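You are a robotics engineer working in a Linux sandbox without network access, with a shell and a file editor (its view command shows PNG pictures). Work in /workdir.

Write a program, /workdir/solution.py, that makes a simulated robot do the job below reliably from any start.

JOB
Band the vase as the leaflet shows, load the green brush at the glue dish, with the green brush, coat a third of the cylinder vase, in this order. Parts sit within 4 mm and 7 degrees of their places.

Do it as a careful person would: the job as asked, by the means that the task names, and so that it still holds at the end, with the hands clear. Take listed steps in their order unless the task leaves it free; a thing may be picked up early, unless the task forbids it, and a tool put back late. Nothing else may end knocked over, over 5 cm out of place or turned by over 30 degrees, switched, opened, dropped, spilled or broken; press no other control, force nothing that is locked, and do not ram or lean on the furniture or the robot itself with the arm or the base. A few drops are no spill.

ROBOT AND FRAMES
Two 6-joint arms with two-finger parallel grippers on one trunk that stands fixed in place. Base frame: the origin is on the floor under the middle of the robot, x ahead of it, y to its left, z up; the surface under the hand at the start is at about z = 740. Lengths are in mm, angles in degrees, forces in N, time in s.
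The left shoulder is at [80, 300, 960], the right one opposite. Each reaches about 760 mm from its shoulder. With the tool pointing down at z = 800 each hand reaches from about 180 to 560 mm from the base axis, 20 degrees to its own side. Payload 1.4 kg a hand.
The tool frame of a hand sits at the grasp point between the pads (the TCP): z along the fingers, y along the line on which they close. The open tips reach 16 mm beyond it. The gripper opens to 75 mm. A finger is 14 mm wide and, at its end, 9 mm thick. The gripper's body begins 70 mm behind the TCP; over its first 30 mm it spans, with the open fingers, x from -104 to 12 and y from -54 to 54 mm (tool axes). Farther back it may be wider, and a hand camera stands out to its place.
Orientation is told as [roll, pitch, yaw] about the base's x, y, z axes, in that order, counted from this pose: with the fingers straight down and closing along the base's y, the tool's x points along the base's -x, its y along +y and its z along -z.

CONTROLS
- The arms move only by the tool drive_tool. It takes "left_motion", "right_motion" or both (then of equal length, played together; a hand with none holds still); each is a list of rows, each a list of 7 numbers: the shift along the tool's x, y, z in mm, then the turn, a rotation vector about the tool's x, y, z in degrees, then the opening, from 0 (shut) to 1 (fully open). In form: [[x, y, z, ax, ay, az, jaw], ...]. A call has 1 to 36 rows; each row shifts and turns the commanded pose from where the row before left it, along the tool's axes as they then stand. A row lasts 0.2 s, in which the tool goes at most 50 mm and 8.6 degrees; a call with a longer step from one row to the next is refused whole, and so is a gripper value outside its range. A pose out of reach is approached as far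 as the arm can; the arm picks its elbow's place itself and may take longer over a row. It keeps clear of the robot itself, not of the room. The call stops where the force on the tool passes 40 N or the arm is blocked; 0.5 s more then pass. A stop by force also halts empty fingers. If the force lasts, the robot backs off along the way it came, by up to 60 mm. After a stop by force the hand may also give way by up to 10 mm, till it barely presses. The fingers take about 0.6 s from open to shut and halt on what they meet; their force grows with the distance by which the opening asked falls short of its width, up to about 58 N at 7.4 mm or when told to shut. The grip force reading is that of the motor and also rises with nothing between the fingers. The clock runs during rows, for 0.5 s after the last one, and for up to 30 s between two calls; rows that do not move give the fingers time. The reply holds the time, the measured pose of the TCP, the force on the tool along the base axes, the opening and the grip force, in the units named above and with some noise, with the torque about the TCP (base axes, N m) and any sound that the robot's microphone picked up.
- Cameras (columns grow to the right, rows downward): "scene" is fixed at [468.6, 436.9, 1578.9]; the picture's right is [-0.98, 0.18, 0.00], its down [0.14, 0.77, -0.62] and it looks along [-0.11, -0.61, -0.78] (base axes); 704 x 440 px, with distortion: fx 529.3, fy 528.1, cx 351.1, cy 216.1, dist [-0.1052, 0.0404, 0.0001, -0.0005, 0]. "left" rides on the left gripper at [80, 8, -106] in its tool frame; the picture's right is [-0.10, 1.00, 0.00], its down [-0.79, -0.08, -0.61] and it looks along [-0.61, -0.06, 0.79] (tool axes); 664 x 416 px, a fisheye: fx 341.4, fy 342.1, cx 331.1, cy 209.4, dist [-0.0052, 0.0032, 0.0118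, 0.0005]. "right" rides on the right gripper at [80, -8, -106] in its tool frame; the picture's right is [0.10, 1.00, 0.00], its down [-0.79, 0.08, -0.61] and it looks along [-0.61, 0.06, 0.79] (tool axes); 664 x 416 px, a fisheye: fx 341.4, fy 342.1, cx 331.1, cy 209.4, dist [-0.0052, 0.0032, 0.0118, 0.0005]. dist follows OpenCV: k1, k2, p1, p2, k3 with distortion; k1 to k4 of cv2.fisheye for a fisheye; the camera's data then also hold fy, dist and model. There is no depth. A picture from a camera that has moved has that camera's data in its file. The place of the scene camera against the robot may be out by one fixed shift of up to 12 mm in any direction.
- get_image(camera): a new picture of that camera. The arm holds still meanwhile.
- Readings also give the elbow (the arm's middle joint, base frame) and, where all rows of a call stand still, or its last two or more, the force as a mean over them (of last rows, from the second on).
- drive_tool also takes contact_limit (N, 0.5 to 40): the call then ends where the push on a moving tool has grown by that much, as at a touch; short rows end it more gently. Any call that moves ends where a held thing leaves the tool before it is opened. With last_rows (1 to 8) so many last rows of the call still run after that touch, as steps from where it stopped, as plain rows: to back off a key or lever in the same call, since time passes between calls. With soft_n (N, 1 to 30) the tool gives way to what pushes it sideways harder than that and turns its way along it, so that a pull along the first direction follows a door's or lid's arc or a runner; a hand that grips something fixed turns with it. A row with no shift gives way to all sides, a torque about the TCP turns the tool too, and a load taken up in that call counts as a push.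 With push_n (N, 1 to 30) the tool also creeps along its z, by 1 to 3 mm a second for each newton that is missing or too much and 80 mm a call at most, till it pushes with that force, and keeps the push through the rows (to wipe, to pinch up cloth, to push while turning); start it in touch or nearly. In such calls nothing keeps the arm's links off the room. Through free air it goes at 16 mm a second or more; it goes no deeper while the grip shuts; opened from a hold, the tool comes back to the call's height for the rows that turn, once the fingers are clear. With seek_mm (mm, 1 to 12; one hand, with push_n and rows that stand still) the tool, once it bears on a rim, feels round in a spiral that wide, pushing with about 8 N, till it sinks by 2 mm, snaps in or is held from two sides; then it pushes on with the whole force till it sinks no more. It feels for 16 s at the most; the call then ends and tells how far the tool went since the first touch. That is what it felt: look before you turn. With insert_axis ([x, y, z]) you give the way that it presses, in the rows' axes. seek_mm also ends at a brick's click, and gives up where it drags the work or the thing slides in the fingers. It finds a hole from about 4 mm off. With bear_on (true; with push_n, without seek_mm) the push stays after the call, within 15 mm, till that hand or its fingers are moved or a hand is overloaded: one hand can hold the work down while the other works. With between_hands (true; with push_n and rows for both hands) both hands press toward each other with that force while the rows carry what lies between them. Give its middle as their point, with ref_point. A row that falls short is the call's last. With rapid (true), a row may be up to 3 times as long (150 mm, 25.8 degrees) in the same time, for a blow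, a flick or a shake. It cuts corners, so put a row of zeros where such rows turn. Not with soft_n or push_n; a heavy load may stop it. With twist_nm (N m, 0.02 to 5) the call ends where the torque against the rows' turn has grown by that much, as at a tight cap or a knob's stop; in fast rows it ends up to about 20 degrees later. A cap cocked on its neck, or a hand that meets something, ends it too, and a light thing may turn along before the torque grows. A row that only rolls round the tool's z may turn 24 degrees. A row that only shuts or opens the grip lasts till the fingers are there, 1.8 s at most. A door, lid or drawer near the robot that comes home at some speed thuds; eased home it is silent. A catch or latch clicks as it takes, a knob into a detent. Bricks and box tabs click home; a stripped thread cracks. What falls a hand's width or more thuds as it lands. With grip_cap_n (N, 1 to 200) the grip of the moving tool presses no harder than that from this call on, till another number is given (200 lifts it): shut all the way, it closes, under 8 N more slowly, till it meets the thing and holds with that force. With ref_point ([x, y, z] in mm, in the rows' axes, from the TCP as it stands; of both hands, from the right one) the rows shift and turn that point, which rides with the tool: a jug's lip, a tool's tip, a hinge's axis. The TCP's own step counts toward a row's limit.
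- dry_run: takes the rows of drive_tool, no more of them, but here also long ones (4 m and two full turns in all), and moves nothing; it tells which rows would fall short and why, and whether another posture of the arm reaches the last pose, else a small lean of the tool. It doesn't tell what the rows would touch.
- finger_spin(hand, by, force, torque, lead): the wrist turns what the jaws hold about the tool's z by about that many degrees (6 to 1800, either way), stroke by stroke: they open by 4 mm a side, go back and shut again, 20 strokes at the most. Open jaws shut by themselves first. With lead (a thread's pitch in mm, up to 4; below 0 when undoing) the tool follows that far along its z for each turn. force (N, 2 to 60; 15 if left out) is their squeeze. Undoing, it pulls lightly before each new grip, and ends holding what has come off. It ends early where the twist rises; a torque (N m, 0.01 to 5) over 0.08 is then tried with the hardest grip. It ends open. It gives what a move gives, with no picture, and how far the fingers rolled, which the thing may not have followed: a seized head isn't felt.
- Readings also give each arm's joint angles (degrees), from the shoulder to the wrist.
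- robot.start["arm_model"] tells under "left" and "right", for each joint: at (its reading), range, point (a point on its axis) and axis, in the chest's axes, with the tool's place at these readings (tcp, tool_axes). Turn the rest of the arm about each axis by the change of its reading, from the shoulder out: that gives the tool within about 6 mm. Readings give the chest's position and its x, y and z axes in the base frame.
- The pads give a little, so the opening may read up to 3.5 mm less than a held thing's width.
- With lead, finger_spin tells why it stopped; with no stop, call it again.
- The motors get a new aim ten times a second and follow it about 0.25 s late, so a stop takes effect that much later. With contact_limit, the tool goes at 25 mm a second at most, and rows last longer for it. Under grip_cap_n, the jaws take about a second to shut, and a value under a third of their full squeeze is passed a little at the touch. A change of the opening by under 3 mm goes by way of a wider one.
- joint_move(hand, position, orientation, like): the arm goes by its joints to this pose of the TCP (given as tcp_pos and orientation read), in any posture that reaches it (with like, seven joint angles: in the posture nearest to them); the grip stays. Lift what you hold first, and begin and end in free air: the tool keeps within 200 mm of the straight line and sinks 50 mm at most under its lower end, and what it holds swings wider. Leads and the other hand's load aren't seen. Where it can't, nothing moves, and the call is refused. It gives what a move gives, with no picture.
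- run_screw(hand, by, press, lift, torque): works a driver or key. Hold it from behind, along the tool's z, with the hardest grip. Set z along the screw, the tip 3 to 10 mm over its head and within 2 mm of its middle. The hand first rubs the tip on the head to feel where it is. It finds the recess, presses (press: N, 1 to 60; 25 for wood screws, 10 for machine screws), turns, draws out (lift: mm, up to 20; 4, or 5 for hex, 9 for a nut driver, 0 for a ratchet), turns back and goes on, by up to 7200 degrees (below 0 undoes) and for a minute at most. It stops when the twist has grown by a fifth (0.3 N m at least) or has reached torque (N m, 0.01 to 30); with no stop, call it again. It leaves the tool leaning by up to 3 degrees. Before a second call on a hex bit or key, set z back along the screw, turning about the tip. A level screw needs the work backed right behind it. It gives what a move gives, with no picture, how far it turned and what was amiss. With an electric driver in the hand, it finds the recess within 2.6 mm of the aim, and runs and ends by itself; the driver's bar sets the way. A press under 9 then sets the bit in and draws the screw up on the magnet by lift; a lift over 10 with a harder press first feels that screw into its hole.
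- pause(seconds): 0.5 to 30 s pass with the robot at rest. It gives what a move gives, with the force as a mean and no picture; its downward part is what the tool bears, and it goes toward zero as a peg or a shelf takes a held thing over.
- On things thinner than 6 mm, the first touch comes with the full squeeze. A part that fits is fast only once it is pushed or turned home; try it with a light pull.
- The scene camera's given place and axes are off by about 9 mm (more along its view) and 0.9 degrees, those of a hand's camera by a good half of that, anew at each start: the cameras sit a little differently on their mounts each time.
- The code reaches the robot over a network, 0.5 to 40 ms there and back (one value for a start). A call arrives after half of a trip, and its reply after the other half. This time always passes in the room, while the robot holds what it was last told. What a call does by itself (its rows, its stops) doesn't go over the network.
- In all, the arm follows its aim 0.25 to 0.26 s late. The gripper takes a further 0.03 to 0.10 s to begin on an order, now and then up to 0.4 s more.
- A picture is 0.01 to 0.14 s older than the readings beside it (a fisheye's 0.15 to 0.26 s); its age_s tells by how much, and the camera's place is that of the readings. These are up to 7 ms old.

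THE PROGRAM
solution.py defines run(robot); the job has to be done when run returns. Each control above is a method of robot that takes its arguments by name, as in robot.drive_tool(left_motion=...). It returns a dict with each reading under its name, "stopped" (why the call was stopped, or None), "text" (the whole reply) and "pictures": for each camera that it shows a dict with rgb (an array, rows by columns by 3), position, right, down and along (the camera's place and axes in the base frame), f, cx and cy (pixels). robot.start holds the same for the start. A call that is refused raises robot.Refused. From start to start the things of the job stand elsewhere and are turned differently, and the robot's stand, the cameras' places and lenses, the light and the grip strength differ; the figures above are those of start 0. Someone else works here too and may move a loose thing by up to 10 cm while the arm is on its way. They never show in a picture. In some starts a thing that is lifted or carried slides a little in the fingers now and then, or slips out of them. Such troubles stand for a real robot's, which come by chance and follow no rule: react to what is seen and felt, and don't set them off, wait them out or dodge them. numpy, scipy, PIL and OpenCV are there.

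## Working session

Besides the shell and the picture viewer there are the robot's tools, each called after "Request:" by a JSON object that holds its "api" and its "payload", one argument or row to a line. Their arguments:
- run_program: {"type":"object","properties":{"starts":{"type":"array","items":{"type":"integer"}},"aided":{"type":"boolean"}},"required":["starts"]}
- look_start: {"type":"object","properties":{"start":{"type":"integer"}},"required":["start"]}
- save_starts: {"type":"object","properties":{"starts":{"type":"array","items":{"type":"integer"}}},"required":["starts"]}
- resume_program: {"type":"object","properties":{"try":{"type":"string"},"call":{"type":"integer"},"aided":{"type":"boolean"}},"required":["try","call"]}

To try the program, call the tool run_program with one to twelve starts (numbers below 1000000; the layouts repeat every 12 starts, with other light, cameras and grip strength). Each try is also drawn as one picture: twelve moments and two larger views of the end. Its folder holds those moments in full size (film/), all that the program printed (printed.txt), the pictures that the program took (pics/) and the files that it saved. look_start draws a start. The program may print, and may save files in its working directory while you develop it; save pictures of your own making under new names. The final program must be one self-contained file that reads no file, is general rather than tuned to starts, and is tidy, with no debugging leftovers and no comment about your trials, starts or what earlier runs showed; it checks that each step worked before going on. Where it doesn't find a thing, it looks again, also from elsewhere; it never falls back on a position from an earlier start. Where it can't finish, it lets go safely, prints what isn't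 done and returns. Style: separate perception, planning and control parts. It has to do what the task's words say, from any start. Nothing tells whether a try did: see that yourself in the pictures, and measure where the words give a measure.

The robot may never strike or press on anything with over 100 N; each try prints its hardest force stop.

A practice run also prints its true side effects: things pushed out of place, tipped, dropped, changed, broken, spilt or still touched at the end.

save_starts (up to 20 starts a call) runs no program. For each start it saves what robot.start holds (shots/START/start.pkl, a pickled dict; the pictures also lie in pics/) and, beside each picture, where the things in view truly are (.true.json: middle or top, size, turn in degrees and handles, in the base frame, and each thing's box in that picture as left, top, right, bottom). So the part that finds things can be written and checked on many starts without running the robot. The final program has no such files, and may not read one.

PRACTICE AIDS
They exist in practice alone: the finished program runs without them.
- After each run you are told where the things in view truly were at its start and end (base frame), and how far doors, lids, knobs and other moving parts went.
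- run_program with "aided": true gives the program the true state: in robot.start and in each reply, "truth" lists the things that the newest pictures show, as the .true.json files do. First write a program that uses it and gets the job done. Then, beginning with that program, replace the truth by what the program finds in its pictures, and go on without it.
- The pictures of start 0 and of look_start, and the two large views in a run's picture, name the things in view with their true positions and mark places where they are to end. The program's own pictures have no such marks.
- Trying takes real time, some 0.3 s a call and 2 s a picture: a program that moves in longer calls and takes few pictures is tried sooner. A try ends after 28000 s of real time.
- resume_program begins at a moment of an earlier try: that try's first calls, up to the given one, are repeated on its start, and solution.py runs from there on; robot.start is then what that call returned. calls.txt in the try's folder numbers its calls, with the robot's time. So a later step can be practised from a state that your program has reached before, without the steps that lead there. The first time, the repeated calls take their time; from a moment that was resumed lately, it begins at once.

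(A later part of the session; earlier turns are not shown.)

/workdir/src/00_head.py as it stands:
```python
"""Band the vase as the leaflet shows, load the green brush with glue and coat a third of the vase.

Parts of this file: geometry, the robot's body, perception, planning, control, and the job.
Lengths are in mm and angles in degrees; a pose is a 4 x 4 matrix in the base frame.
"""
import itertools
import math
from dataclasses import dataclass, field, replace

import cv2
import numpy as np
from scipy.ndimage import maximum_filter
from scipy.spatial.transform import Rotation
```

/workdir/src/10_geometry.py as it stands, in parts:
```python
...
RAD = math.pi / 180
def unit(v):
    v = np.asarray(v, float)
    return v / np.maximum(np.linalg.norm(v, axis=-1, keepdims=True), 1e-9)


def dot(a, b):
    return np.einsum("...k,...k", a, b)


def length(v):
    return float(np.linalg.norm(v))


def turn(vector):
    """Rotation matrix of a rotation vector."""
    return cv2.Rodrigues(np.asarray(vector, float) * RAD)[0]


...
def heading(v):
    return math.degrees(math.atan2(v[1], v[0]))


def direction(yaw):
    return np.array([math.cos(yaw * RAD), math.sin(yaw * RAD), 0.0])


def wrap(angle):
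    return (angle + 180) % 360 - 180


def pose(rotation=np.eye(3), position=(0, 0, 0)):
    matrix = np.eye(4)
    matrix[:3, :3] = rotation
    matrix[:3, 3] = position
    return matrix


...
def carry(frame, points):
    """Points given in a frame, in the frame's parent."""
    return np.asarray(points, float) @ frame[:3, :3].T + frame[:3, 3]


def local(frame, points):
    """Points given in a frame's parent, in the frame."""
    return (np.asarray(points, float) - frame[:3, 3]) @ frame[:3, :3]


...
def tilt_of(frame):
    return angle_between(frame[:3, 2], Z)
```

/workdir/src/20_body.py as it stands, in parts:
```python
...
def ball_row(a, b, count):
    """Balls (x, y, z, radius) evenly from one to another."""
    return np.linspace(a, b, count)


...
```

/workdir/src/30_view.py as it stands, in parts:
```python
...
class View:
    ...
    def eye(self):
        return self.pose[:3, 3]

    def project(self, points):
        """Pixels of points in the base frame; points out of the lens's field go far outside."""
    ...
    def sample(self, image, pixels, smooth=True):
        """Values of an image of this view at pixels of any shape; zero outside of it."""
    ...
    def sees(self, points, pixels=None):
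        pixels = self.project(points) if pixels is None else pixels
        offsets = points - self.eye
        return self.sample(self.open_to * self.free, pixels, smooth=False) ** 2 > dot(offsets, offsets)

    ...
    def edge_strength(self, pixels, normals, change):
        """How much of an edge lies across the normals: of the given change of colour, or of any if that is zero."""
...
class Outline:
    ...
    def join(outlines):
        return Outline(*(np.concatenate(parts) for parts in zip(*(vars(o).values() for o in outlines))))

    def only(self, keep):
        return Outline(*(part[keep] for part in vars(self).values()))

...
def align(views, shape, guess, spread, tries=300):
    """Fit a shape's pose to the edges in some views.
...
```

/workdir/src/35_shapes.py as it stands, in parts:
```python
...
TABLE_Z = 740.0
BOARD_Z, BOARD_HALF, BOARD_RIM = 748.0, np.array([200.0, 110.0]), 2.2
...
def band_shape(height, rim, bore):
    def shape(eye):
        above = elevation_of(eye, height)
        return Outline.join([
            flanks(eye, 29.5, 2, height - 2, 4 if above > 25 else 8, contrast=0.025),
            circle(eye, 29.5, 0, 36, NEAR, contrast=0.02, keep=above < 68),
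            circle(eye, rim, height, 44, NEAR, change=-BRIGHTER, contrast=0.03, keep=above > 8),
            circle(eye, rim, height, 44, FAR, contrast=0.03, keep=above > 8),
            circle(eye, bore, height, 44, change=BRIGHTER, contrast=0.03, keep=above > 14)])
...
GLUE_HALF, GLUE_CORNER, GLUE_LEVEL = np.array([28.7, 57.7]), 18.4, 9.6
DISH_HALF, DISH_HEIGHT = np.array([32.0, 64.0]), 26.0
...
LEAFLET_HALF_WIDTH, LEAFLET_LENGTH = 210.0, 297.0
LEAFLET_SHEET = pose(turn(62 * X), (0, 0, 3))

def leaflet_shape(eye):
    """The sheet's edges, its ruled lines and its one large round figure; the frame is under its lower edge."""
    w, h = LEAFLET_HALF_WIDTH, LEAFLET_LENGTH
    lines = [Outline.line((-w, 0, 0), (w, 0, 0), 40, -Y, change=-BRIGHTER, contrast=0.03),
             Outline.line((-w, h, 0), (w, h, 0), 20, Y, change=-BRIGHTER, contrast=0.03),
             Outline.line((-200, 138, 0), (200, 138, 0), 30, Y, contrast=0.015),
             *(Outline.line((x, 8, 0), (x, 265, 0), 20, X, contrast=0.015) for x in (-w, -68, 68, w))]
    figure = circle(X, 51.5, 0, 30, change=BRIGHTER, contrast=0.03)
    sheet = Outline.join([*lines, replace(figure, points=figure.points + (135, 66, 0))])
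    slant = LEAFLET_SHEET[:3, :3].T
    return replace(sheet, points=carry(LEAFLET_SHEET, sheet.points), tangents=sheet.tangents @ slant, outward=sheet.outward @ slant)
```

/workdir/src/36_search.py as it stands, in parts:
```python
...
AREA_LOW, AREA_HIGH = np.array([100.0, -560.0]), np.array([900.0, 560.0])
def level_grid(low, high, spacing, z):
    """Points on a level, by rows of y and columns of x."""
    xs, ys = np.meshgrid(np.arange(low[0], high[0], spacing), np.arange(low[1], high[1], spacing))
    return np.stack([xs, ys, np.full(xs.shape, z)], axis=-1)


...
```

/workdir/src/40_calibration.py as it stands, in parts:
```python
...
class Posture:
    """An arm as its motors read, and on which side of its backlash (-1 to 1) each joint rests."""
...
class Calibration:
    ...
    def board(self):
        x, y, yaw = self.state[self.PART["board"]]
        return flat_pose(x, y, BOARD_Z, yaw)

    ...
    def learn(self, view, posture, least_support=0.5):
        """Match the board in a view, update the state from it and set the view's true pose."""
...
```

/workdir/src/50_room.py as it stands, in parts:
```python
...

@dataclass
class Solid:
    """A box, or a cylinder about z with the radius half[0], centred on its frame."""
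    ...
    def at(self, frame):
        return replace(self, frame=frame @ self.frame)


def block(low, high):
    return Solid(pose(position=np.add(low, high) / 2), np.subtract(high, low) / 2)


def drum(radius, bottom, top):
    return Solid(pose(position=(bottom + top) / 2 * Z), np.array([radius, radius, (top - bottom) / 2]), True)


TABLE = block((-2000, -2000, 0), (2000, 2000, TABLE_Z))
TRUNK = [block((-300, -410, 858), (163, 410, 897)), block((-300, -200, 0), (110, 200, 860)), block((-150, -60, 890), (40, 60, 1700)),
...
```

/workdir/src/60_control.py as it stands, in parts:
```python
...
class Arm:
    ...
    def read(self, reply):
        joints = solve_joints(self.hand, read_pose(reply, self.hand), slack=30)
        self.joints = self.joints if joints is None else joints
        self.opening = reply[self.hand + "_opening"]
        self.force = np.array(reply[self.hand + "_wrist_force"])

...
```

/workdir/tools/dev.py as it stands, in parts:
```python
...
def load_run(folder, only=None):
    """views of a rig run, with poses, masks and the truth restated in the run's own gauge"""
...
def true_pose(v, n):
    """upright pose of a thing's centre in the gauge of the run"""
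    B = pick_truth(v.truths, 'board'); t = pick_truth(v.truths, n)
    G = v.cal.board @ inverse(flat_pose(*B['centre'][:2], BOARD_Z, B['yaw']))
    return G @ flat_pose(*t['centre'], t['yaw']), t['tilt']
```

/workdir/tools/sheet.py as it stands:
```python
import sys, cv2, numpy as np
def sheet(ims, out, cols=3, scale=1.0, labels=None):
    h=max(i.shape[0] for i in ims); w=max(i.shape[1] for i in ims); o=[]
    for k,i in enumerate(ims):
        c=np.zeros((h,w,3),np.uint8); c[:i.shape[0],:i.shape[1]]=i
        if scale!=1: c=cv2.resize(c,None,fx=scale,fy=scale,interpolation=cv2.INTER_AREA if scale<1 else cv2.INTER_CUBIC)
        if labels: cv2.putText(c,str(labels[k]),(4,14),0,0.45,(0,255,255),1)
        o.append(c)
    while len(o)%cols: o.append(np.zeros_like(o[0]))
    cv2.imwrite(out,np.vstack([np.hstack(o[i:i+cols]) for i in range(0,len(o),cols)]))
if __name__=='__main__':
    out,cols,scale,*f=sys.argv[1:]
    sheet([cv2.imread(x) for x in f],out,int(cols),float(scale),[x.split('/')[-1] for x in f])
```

```bash
cd /workdir && sed -i 's/pose(turn(62 \* X), (0, 0, 3))/pose(turn(61 * X), (0, 0, 6))/; s/(-200, 138, 0), (200, 138, 0)/(-200, 140, 0), (200, 140, 0)/; s/figure.points + (135, 66, 0)/figure.points + (135, 65, 0)/' src/35_shapes.py && python - <<'EOF'
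# move the solids to a module of their own, ahead of the things
p='/workdir/src/50_room.py'; s=open(p).read()
a=s.index('@dataclass\nclass Solid'); b=s.index('TABLE = block')
solid=s[a:b]; open(p,'w').write(s[:a]+s[b:])
open('/workdir/src/12_solids.py','w').write(solid.rstrip()+'\n\n\n')
EOF
cat >> src/35_shapes.py <<'EOF'


@dataclass(eq=False)
class Kind:
    """What is known of a thing beforehand. A round thing's frame is at the middle of its foot, with z up its axis."""
    name: str
    shape: Callable
    solids: list
    radius: float = 0.0
    height: float = 0.0
    balls: np.ndarray = None
    weight: float = 0.0
    grip_width: float = 0.0
    least_support: float = 0.3

    def middle(self, frame):
        return carry(frame, self.height / 2 * Z)


def ball_ring(radius, z, size, count):
    return np.array([(*(radius * direction(angle) + z * Z), size) for angle in np.arange(count) * 360 / count])


PEDESTAL = Kind("pedestal", pedestal_shape, [drum(52, 0, 11), drum(32, 0, 18), drum(20, 0, 48), drum(31.5, 47, 64)], 52, 64,
                np.vstack([ball_ring(46, 6, 6, 14), ball_ring(22, 55, 9, 8)]), 4.3, 62.0)
VASE = Kind("vase", vase_shape, [drum(25, 0, 145)], 25, 145,
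            np.vstack([ball_row((0, 0, 25, 25), (0, 0, 120, 25), 5), ball_ring(18, 7, 7, 8), ball_ring(18, 138, 7, 8)]), 2.0, 49.4)
WIDE_BAND = Kind("wide band", band_shape(20, 29.5, 26.5), [drum(29, 0, 20)], 29, 20, ball_ring(20, 10, 10, 8), 0.3, 55.8)
LIPPED_BAND = Kind("lipped band", band_shape(16, 28.6, 21.5), [drum(29, 0, 16)], 29, 16, ball_ring(21, 8, 8, 8), 0.3, 55.8)
BRUSH = Kind("brush", brush_shape, [block((-106, -5, -5), (60, 5, 5)), block((60, -10, -4), (106, 10, 4))],
             balls=np.vstack([ball_row((-102, 0, 0, 4), (55, 0, 0, 6), 12), ball_row((70, 0, 0, 8), (98, 0, 0, 9), 3)]), weight=0.15)
DISH = Kind("glue dish", dish_shape, [block((*-DISH_HALF, 0), (*DISH_HALF, DISH_HEIGHT))])
LEAFLET = Kind("leaflet", leaflet_shape, [block((-212, -8, -50), (212, 299, 1)).at(LEAFLET_SHEET), block((-212, 60, 0), (212, 192, 100)),
                                          block((-212, 120, 0), (212, 192, 220))])
BOARD_SOLIDS = [block((*-BOARD_HALF, -8), (*BOARD_HALF, 0)), block((-82, -100, 0), (-68, -60, 24)), block((18, -100, 0), (32, -60, 24))]


EOF
sed -i 's/^from dataclasses import dataclass, field, replace/from dataclasses import dataclass, field, replace\nfrom typing import Callable/' src/00_head.py
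cat >> src/36_search.py <<'EOF'


USUAL_EYE = np.array([220.0, 0.0, 300.0])
CHANCE_SUPPORT = 0.2


def frames_of(rotations, positions):
    frames = np.zeros(np.shape(positions)[:-1] + (4, 4)) + np.eye(4)
    frames[..., :3, :3], frames[..., :3, 3] = rotations, positions
    return frames


def turns(vectors):
    return Rotation.from_rotvec(vectors, degrees=True).as_matrix()


def beyond_board(board, places):
    """How far places lie outside the board, and which way."""
    on_board = local(board, places)[..., :2]
    beyond = (on_board - np.clip(on_board, -BOARD_HALF, BOARD_HALF)) @ board[:3, :2].T
    return np.linalg.norm(beyond, axis=-1), unit(beyond)


def standing(board, places, radius):
    """Poses of a round thing that stands at these places: on the board, on the table, or aslant on the board's edge."""
    gap, outward = beyond_board(board, places)
    slope = np.arcsin((BOARD_Z - TABLE_Z) / (radius + gap)) * ((gap > 0) & (gap < radius))
    height = np.where(gap > 0, TABLE_Z + radius * np.sin(slope), BOARD_Z)
    return frames_of(turns(np.cross(Z, outward) * slope[:, None] / RAD), np.c_[places[:, :2], height])


def lying(places, yaws):
    """Level poses at all these places with all these headings."""
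    return frames_of(turns(np.outer(yaws, Z)), np.repeat(places[:, None], len(yaws), axis=1)).reshape(-1, 4, 4)


def toppled(board, leaflet, places):
    """Poses of the vase lying flat with its middle at these places, or leaning on the leaflet with its foot there."""
    ground = np.c_[places[:, :2], np.where(beyond_board(board, places)[0] > 0, TABLE_Z, BOARD_Z)]
    poses = [lying(ground, np.arange(0, 360, 15)) @ pose(turn(90 * Y), (-VASE.height / 2, 0, VASE.radius))]
    if leaflet is not None:
        bases = lying(ground[np.abs(local(leaflet, ground)[:, 1] + 50) < 75], heading(leaflet[:3, 1]) + np.arange(-60, 61, 12))
        for tilt in range(20, 76, 7):
            leaning = bases @ pose(turn(tilt * Y), VASE.radius * math.sin(tilt * RAD) * Z)
            rim = local(leaflet @ LEAFLET_SHEET, (leaning @ (0, 0, VASE.height, 1))[:, :3])
            poses.append(leaning[(np.abs(rim[:, 2] - 18) < 16) & (np.abs(rim[:, 0]) < LEAFLET_HALF_WIDTH + 20)])
    return np.concatenate(poses)


def most_coloured(views, places, colour, count):
    """The places that show most of a colour, in the views that see them."""
    total, seen = np.zeros(len(places)), np.zeros(len(places))
    for view in views:
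        pixels = view.project(places)
        visible = view.sees(places, pixels)
        total += visible * colour(*view.sample(view.colour, pixels).T)
        seen += visible
    return places[np.argsort(-total / (seen + 0.7))[:count]]


def rough_scores(views, kind, frames, count, reach):
    """For many poses of a thing, how much better than chance some of its outline points find an edge within reach."""
    outline = kind.shape(USUAL_EYE)
    outline = outline.only(np.linspace(0, len(outline.points) - 1, min(count, len(outline.points))).astype(int))
    scores = np.zeros(len(frames))
    for view, first in itertools.product(views, range(0, len(frames), 4000)):
        batch = frames[first:first + 4000]
        rotations, origins = batch[:, :3, :3], batch[:, :3, 3]
        if kind.radius:
            axes = rotations[:, :, 2]
            across = unit(np.cross(axes, view.eye - origins))
            rotations = np.stack([np.cross(across, axes), across, axes], axis=-1)
        points, tangents, outward = (part @ np.swapaxes(rotations, 1, 2) for part in (outline.points, outline.tangents, outline.outward))
        points = points + origins[:, None]
        pixels = view.project(points)
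        visible = view.sees(points, pixels)
        along = unit(view.project((points + tangents)[visible]) - pixels[visible])
        facing = np.sign(dot(np.cross(tangents[visible], points[visible] - view.eye), outward[visible]))
        normals = along[:, ::-1] * [1, -1] * facing[:, None]
        which = np.nonzero(visible)
        strength = np.max([view.edge_strength(pixels[visible] + offset * normals, normals, outline.change[which[1]].astype(np.float32))
                           for offset in np.arange(-reach, reach + 1, 2)], axis=0)
        sureness = strength ** 2 / (strength ** 2 + outline.contrast[which[1]] ** 2)
        scores[first:first + 4000] += np.bincount(which[0], sureness - CHANCE_SUPPORT, len(batch))
    return scores


def merit(match):
    return (match.support - CHANCE_SUPPORT) * math.sqrt(match.seen)


def search(views, kind, frames, spread, count=4):
    """Matches of a thing near the few of these poses that the pictures bear out best, the best first."""
    frames = frames[np.argsort(-rough_scores(views, kind, frames, 16, 2))[:300]]
    steps = np.random.default_rng(0).normal(0, np.multiply(spread, 0.6), (6, len(frames), 6)).reshape(-1, 6)
    frames = np.tile(frames, (6, 1, 1))
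    frames = frames_of(turns(steps[:, 3:]) @ frames[:, :3, :3], frames[:, :3, 3] + steps[:, :3])
    frames = frames[np.argsort(-rough_scores(views, kind, frames, 64, 1))]
    matches = []
    while len(frames) and len(matches) < count:
        matches.append(align(views, kind.shape, frames[0], spread, 150))
        long_axis = 2 if kind.radius else 0
        alike = (np.linalg.norm(frames[:, :3, 3] - frames[0, :3, 3], axis=1) < 14) & (frames[:, :3, long_axis] @ frames[0, :3, long_axis] > 0.9)
        frames = frames[~alike]
    return sorted(matches, key=merit, reverse=True)


def likely_poses(views, kind, board, leaflet, low, high):
    """Poses in which a thing may rest within an area, and how far its true pose may be from the nearest of them."""
    places = level_grid(low, high, 5.0, TABLE_Z).reshape(-1, 3)
    if leaflet is not None:
        places = places[np.any(np.abs(local(leaflet, places)[:, :2] - (0, 95)) > (LEAFLET_HALF_WIDTH, 95), axis=1)]
    if kind is LEAFLET:
        places = carry(board, level_grid((-160, 105), (160, 235), 6.0, TABLE_Z - BOARD_Z).reshape(-1, 3))
        return lying(places, heading(board[:3, 0]) + np.arange(-15, 16, 2)), (4, 4, 1, 0.3, 0.3, 1.2)
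    if kind is DISH:
        places = most_coloured(views, places + GLUE_LEVEL * Z, lambda light, blue, green: np.minimum(blue, 0.1) * (light > 0.6), 900)
        return lying(places - GLUE_LEVEL * Z, np.arange(0, 180, 7.5)), (3, 3, 1, 0.3, 0.3, 4)
    if kind is BRUSH:
        places = np.vstack([places + (dx, dx, z) for dx in (0, 2.5) for z in (6, 14, 22, 31)])
        places = most_coloured(views, places, lambda light, blue, green: np.minimum(green, 0.06), 400)
        return lying(places, np.arange(0, 360, 4)), (4, 4, 4, 3, 3, 2.5)
    slant = 200 / (kind.radius + kind.height)
    return standing(board, places, kind.radius), (3, 3, 2, slant, slant, 0)
EOF
cat > /tmp/t1.py <<'EOF'
exec(open('/workdir/tools/dev.py').read())
KINDS = dict(leaflet=LEAFLET, pedestal=PEDESTAL, vase=VASE, wide=WIDE_BAND, lipped=LIPPED_BAND, brush=BRUSH, dish=DISH)
for i in map(int, sys.argv[1].split(',')):
    vs, C = load_run(f'/workdir/runs/021_start{i}', lambda s: s['label'] == 'survey'); leaflet = None; row = []
    for v in vs:
        st = C.state, C.covariance; C.learn(v, None if v.cam == 'scene' else Posture(**v.shot['postures'][v.cam])); C.state, C.covariance = st
    for n, kind in KINDS.items():
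        if len(sys.argv) > 2 and n not in sys.argv[2] + 'leaflet': continue
        t = time.time(); frames, spread = likely_poses(vs, kind, C.board, leaflet, AREA_LOW, AREA_HIGH); ms = search(vs, kind, frames, spread)
        F, tilt = true_pose(vs[-1], n)
        if n == 'vase' and tilt > 20: ms = search(vs, kind, toppled(C.board, leaflet, level_grid(AREA_LOW, AREA_HIGH, 10, 740).reshape(-1, 3)), (4, 4, 4, 4, 4, 4))
        if n == 'leaflet': leaflet = ms[0].pose; F = F @ pose(position=(0, -94, -133))
        if n == 'dish': F[2, 3] = 740
        e = [length(kind.middle(m.pose) - F[:3, 3]) for m in ms]; other = next((k for k in range(len(ms)) if length(kind.middle(ms[k].pose) - kind.middle(ms[0].pose)) > 20), None)
        row.append(f'{n[:4]} e{e[0]:.0f} s{ms[0].support:.2f} m{merit(ms[0]):.1f}' + (f'/{merit(ms[other]):.1f}' if other else '') + (f' t{tilt_of(ms[0].pose):.0f}/{tilt}' if kind.radius else f' y{wrap(heading(ms[0].pose[:3, 0]) - heading(F[:3, 0])):.0f}') + f' {time.time() - t:.0f}s')
    print(i, ' | '.join(row), flush=True)
EOF
(OMP_NUM_THREADS=1 python /tmp/t1.py 36,37,38,39,40,41 > /tmp/o1 2>&1 & OMP_NUM_THREADS=1 python /tmp/t1.py 42,43,44,45,46,47 > /tmp/o2 2>&1; wait); cat /tmp/o1 /tmp/o2
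```

```text
36 leaf e1 s0.62 m9.1/4.5 y-1 4s | pede e1 s0.64 m12.2 t1/0 6s | vase e3 s0.68 m9.3/0.8 t1/0 5s | wide e3 s0.53 m4.8/2.3 t14/15 5s | lipp e1 s0.65 m6.8/0.1 t2/0 6s | brus e3 s0.81 m13.5 y-0 7s | dish e2 s0.72 m8.3 y1 5s
37 leaf e1 s0.54 m7.9/5.2 y-0 4s | pede e1 s0.64 m11.8 t0/0 5s | vase e2 s0.72 m8.3/2.9 t43/43 26s | wide e2 s0.72 m7.7/2.8 t1/0 4s | lipp e1 s0.51 m6.2/1.6 t13/11 4s | brus e3 s0.79 m9.9 y-0 5s | dish e2 s0.73 m7.5 y-0 4s
38 leaf e1 s0.62 m9.1 y1 3s | pede e2 s0.57 m7.9/1.4 t2/0 5s | vase e4 s0.65 m9.4/-1.5 t0/0 4s | wide e1 s0.61 m8.4/2.4 t1/0 4s | lipp e2 s0.71 m12.1/2.2 t1/0 4s | brus e4 s0.75 m12.3 y0 7s | dish e4 s0.66 m7.2/2.7 y-179 4s
39 leaf e1 s0.57 m9.1/4.5 y0 3s | pede e2 s0.62 m9.0/0.1 t1/0 4s | vase e3 s0.69 m9.2/-0.1 t1/0 3s | wide e1 s0.68 m9.2/1.1 t1/0 4s | lipp e1 s0.55 m5.5/3.4 t12/13 5s | brus e2 s0.77 m9.2 y1 6s | dish e2 s0.80 m10.0 y-180 7s
40 leaf e2 s0.49 m7.2 y0 3s | pede e2 s0.63 m11.7 t0/0 5s | vase e3 s0.68 m8.7/-0.3 t1/0 4s | wide e1 s0.58 m7.1/2.7 t1/0 4s | lipp e2 s0.62 m7.8/3.4 t2/0 4s | brus e3 s0.53 m7.0 y-0 6s | dish e3 s0.76 m9.0 y-0 4s
41 leaf e2 s0.54 m7.9/5.6 y0 3s | pede e1 s0.56 m6.6/-0.7 t1/0 4s | vase e3 s0.77 m10.0/1.2 t0/0 3s | wide e1 s0.69 m7.9/2.7 t0/0 4s | lipp e2 s0.54 m6.4/2.4 t16/16 4s | brus e3 s0.82 m8.4/1.9 y0 4s | dish e3 s0.74 m8.6 y179 4s
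42 leaf e2 s0.54 m8.3/4.0 y-0 5s | pede e1 s0.61 m11.0 t1/0 5s | vase e4 s0.67 m8.4/-0.7 t1/0 6s | wide e2 s0.66 m8.2/2.3 t0/0 5s | lipp e1 s0.69 m9.1/2.8 t1/0 6s | brus e3 s0.78 m12.8 y-0 8s | dish e3 s0.75 m8.9 y0 5s
43 leaf e2 s0.54 m8.6/4.7 y-1 4s | pede e1 s0.59 m9.7 t0/0 5s | vase e3 s0.58 m8.2/0.5 t1/0 4s | wide e1 s0.65 m8.9/2.8 t1/0 5s | lipp e2 s0.49 m5.1/2.4 t6/10 5s | brus e3 s0.81 m9.5 y0 6s | dish e143 s0.27 m1.1/0.2 y3 5s
44 leaf e2 s0.54 m8.6/4.7 y-0 4s | pede e1 s0.49 m5.7/0.1 t6/7 4s | vase e2 s0.55 m7.1/0.0 t1/0 4s | wide e1 s0.59 m7.4/2.7 t1/0 4s | lipp e2 s0.63 m8.6/2.5 t2/0 5s | brus e2 s0.67 m7.6 y1 6s | dish e2 s0.66 m7.5 y180 3s
45 leaf e3 s0.58 m9.5/4.0 y-1 3s | pede e1 s0.60 m10.9 t0/0 4s | vase e3 s0.65 m9.2/-0.9 t0/0 4s | wide e2 s0.53 m6.0/3.0 t1/0 5s | lipp e2 s0.62 m8.1/2.3 t2/0 3s | brus e3 s0.74 m11.7 y-0 5s | dish e4 s0.57 m6.2 y179 3s
46 leaf e1 s0.54 m8.5/3.2 y0 3s | pede e2 s0.49 m7.4/-0.7 t6/8 5s | vase e3 s0.70 m9.8/-0.5 t1/0 6s | wide e1 s0.58 m8.4/2.6 t1/0 7s | lipp e1 s0.61 m9.3/3.2 t1/0 6s | brus e3 s0.75 m11.4 y0 6s | dish e282 s0.30 m1.7/0.2 y115 5s
47 leaf e1 s0.56 m8.7/5.5 y-0 3s | pede e1 s0.66 m12.4 t0/0 5s | vase e2 s0.69 m6.7/2.7 t37/37 28s | wide e2 s0.57 m7.3/2.7 t1/0 4s | lipp e1 s0.50 m5.5/2.9 t11/13 4s | brus e2 s0.73 m11.1 y0 5s | dish e3 s0.73 m8.9/3.0 y-0 3s
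```

```bash
cd /workdir && python - <<'EOF'
p='/workdir/src/36_search.py'; s=open(p).read()
s=s.replace('''        places = most_coloured(views, places + GLUE_LEVEL * Z, lambda light, blue, green: np.minimum(blue, 0.1) * (light > 0.6), 900)
''','''        places = on_ground(board, places) + GLUE_LEVEL * Z
        places = most_coloured(views, places, lambda light, blue, green: np.minimum(blue, 0.1) * (light > 0.5) * (blue < 0.22 * light), 900)
''')
s=s.replace('''    ground = np.c_[places[:, :2], np.where(beyond_board(board, places)[0] > 0, TABLE_Z, BOARD_Z)]
''','''    ground = on_ground(board, places)
''')
s=s.replace('''def standing(board''','''def on_ground(board, places):
    return np.c_[places[:, :2], np.where(beyond_board(board, places)[0] > 0, TABLE_Z, BOARD_Z)]


def standing(board''')
open(p,'w').write(s)
EOF
(OMP_NUM_THREADS=1 python /tmp/t1.py 36,37,38,39,40,41 dish > /tmp/o1 2>&1 & OMP_NUM_THREADS=1 python /tmp/t1.py 42,43,44,45,46,47 dish > /tmp/o2 2>&1; wait); cat /tmp/o1 /tmp/o2 | cut -d'|' -f2
cp /tmp/t1.py exp/t1.py
```

```text
 dish e2 s0.71 m8.3 y-180 3s
 dish e200 s0.20 m-0.1/-0.5 y116 4s
 dish e4 s0.66 m7.2/0.6 y-179 4s
 dish e2 s0.80 m10.0 y-180 4s
 dish e330 s0.31 m1.8/-0.2 y-9 4s
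 dish e3 s0.74 m8.6 y179 3s
 dish e190 s0.23 m0.4/-0.1 y-44 3s
 dish e461 s0.16 m-0.6/-0.9 y-1 3s
 dish e276 s0.22 m0.3/0.1 y-121 4s
 dish e17 s0.25 m0.9/-1.2 y179 4s
 dish e323 s0.24 m0.7/0.3 y46 4s
 dish e342 s0.26 m1.0/-0.1 y3 3s
```

```bash
cd /workdir && cat > /tmp/t2.py <<'EOF'
exec(open('/workdir/tools/dev.py').read())
for i in (37, 40, 42, 43, 44, 46, 47):
    vs, C = load_run(f'/workdir/runs/021_start{i}', lambda s: s['label'] == 'survey'); F, _ = true_pose(vs[-1], 'dish'); F[2, 3] = 750; row = []
    for v in vs:
        P = carry(F, level_grid((-6, -12), (7, 13), 3, 0).reshape(-1, 3)); Q = carry(C.board, level_grid((-100, -30), (100, 20), 10, 0).reshape(-1, 3)); T = carry(F, [(60, 0, -10), (-60, 0, -10), (0, 90, -10), (0, -90, -10)])
        if v.sees(P).mean() > .5: row.append(f'{v.cam[0]} g{np.median(v.sample(v.colour, v.project(P)), 0)[:2]} f{np.median(v.sample(v.colour, v.project(Q))[v.sees(Q)], 0)[:2]} t{np.median(v.sample(v.colour, v.project(T)), 0)[:2]}')
    print(i, ' '.join(row))
EOF
python /tmp/t2.py 2>/dev/null
```

```text
37 r g[0.74 0.06] f[0.63 0.13] t[ 0.91 -0.01] l g[0.94 0.09] f[0.58 0.12] t[ 0.93 -0.01] l g[0.83 0.07] f[0.57 0.11] t[ 0.82 -0.02]
40 r g[0.96 0.08] f[0.61 0.12] t[ 0.95 -0.02] l g[0.99 0.1 ] f[0.53 0.11] t[ 0.92 -0.02] l g[0.95 0.09] f[0.61 0.13] t[ 0.81 -0.01] s g[1.  0.1] f[0.58 0.12] t[ 1.03 -0.  ]
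42 r g[0.87 0.07] f[0.6  0.13] t[ 0.83 -0.02] l g[0.97 0.09] f[0.62 0.13] t[ 0.93 -0.01] l g[0.94 0.08] f[0.68 0.14] t[ 0.92 -0.02] s g[0.96 0.09] f[0.65 0.14] t[ 0.9  -0.01]
43 r g[ 0.57 -0.01] f[0.62 0.07] t[ 0.7  -0.06] l g[0.99 0.09] f[0.58 0.12] t[ 0.99 -0.01] l g[0.84 0.07] f[0.62 0.12] t[ 0.85 -0.02] s g[0.94 0.1 ] f[0.61 0.13] t[ 0.94 -0.01]
44 r g[0.89 0.07] f[0.6  0.12] t[ 0.63 -0.02] l g[0.99 0.09] f[0.64 0.13] t[ 0.95 -0.01] l g[0.97 0.08] f[0.66 0.13] t[ 0.86 -0.02] s g[0.99 0.09] f[0.65 0.14] t[ 0.97 -0.01]
46 r g[0.82 0.06] f[0.61 0.13] t[ 0.63 -0.01] l g[0.94 0.08] f[0.6  0.13] t[ 0.81 -0.01] l g[0.87 0.07] f[0.65 0.14] t[ 0.82 -0.02] s g[0.97 0.09] f[0.64 0.14] t[ 0.92 -0.01]
47 r g[0.86 0.07] f[0.59 0.08] t[ 0.85 -0.01] l g[1.01 0.1 ] f[0.6 0.1] t[ 1.01 -0.  ] l g[0.87 0.08] f[0.6  0.09] t[ 0.87 -0.01] s g[1.05 0.1 ] f[0.6 0.1] t[ 0.97 -0.01]
```

```bash
cd /workdir && sed -i 's/lambda light, blue, green: np.minimum(blue, 0.1) \* (light > 0.5) \* (blue < 0.22 \* light)/lambda light, blue, green: light * (abs(blue - 0.085 * light) < 0.045 * light)/' src/36_search.py
(OMP_NUM_THREADS=1 python /tmp/t1.py 36,37,38,39,40,41 dish > /tmp/o1 2>&1 & OMP_NUM_THREADS=1 python /tmp/t1.py 42,43,44,45,46,47 dish > /tmp/o2 2>&1; wait); cat /tmp/o1 /tmp/o2 | cut -d'|' -f2
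```

```text
 dish e2 s0.72 m8.3 y1 3s
 dish e2 s0.73 m7.5/4.0 y-0 2s
 dish e4 s0.66 m7.2/2.7 y-179 3s
 dish e2 s0.80 m10.0 y-180 3s
 dish e3 s0.76 m9.0 y-0 4s
 dish e3 s0.74 m8.6 y179 3s
 dish e3 s0.75 m8.9 y0 3s
 dish e2 s0.58 m6.2/1.4 y1 3s
 dish e2 s0.66 m7.5 y180 4s
 dish e4 s0.57 m6.2/1.9 y179 4s
 dish e3 s0.60 m6.4/3.1 y-1 4s
 dish e3 s0.73 m8.9/3.5 y-0 4s
```

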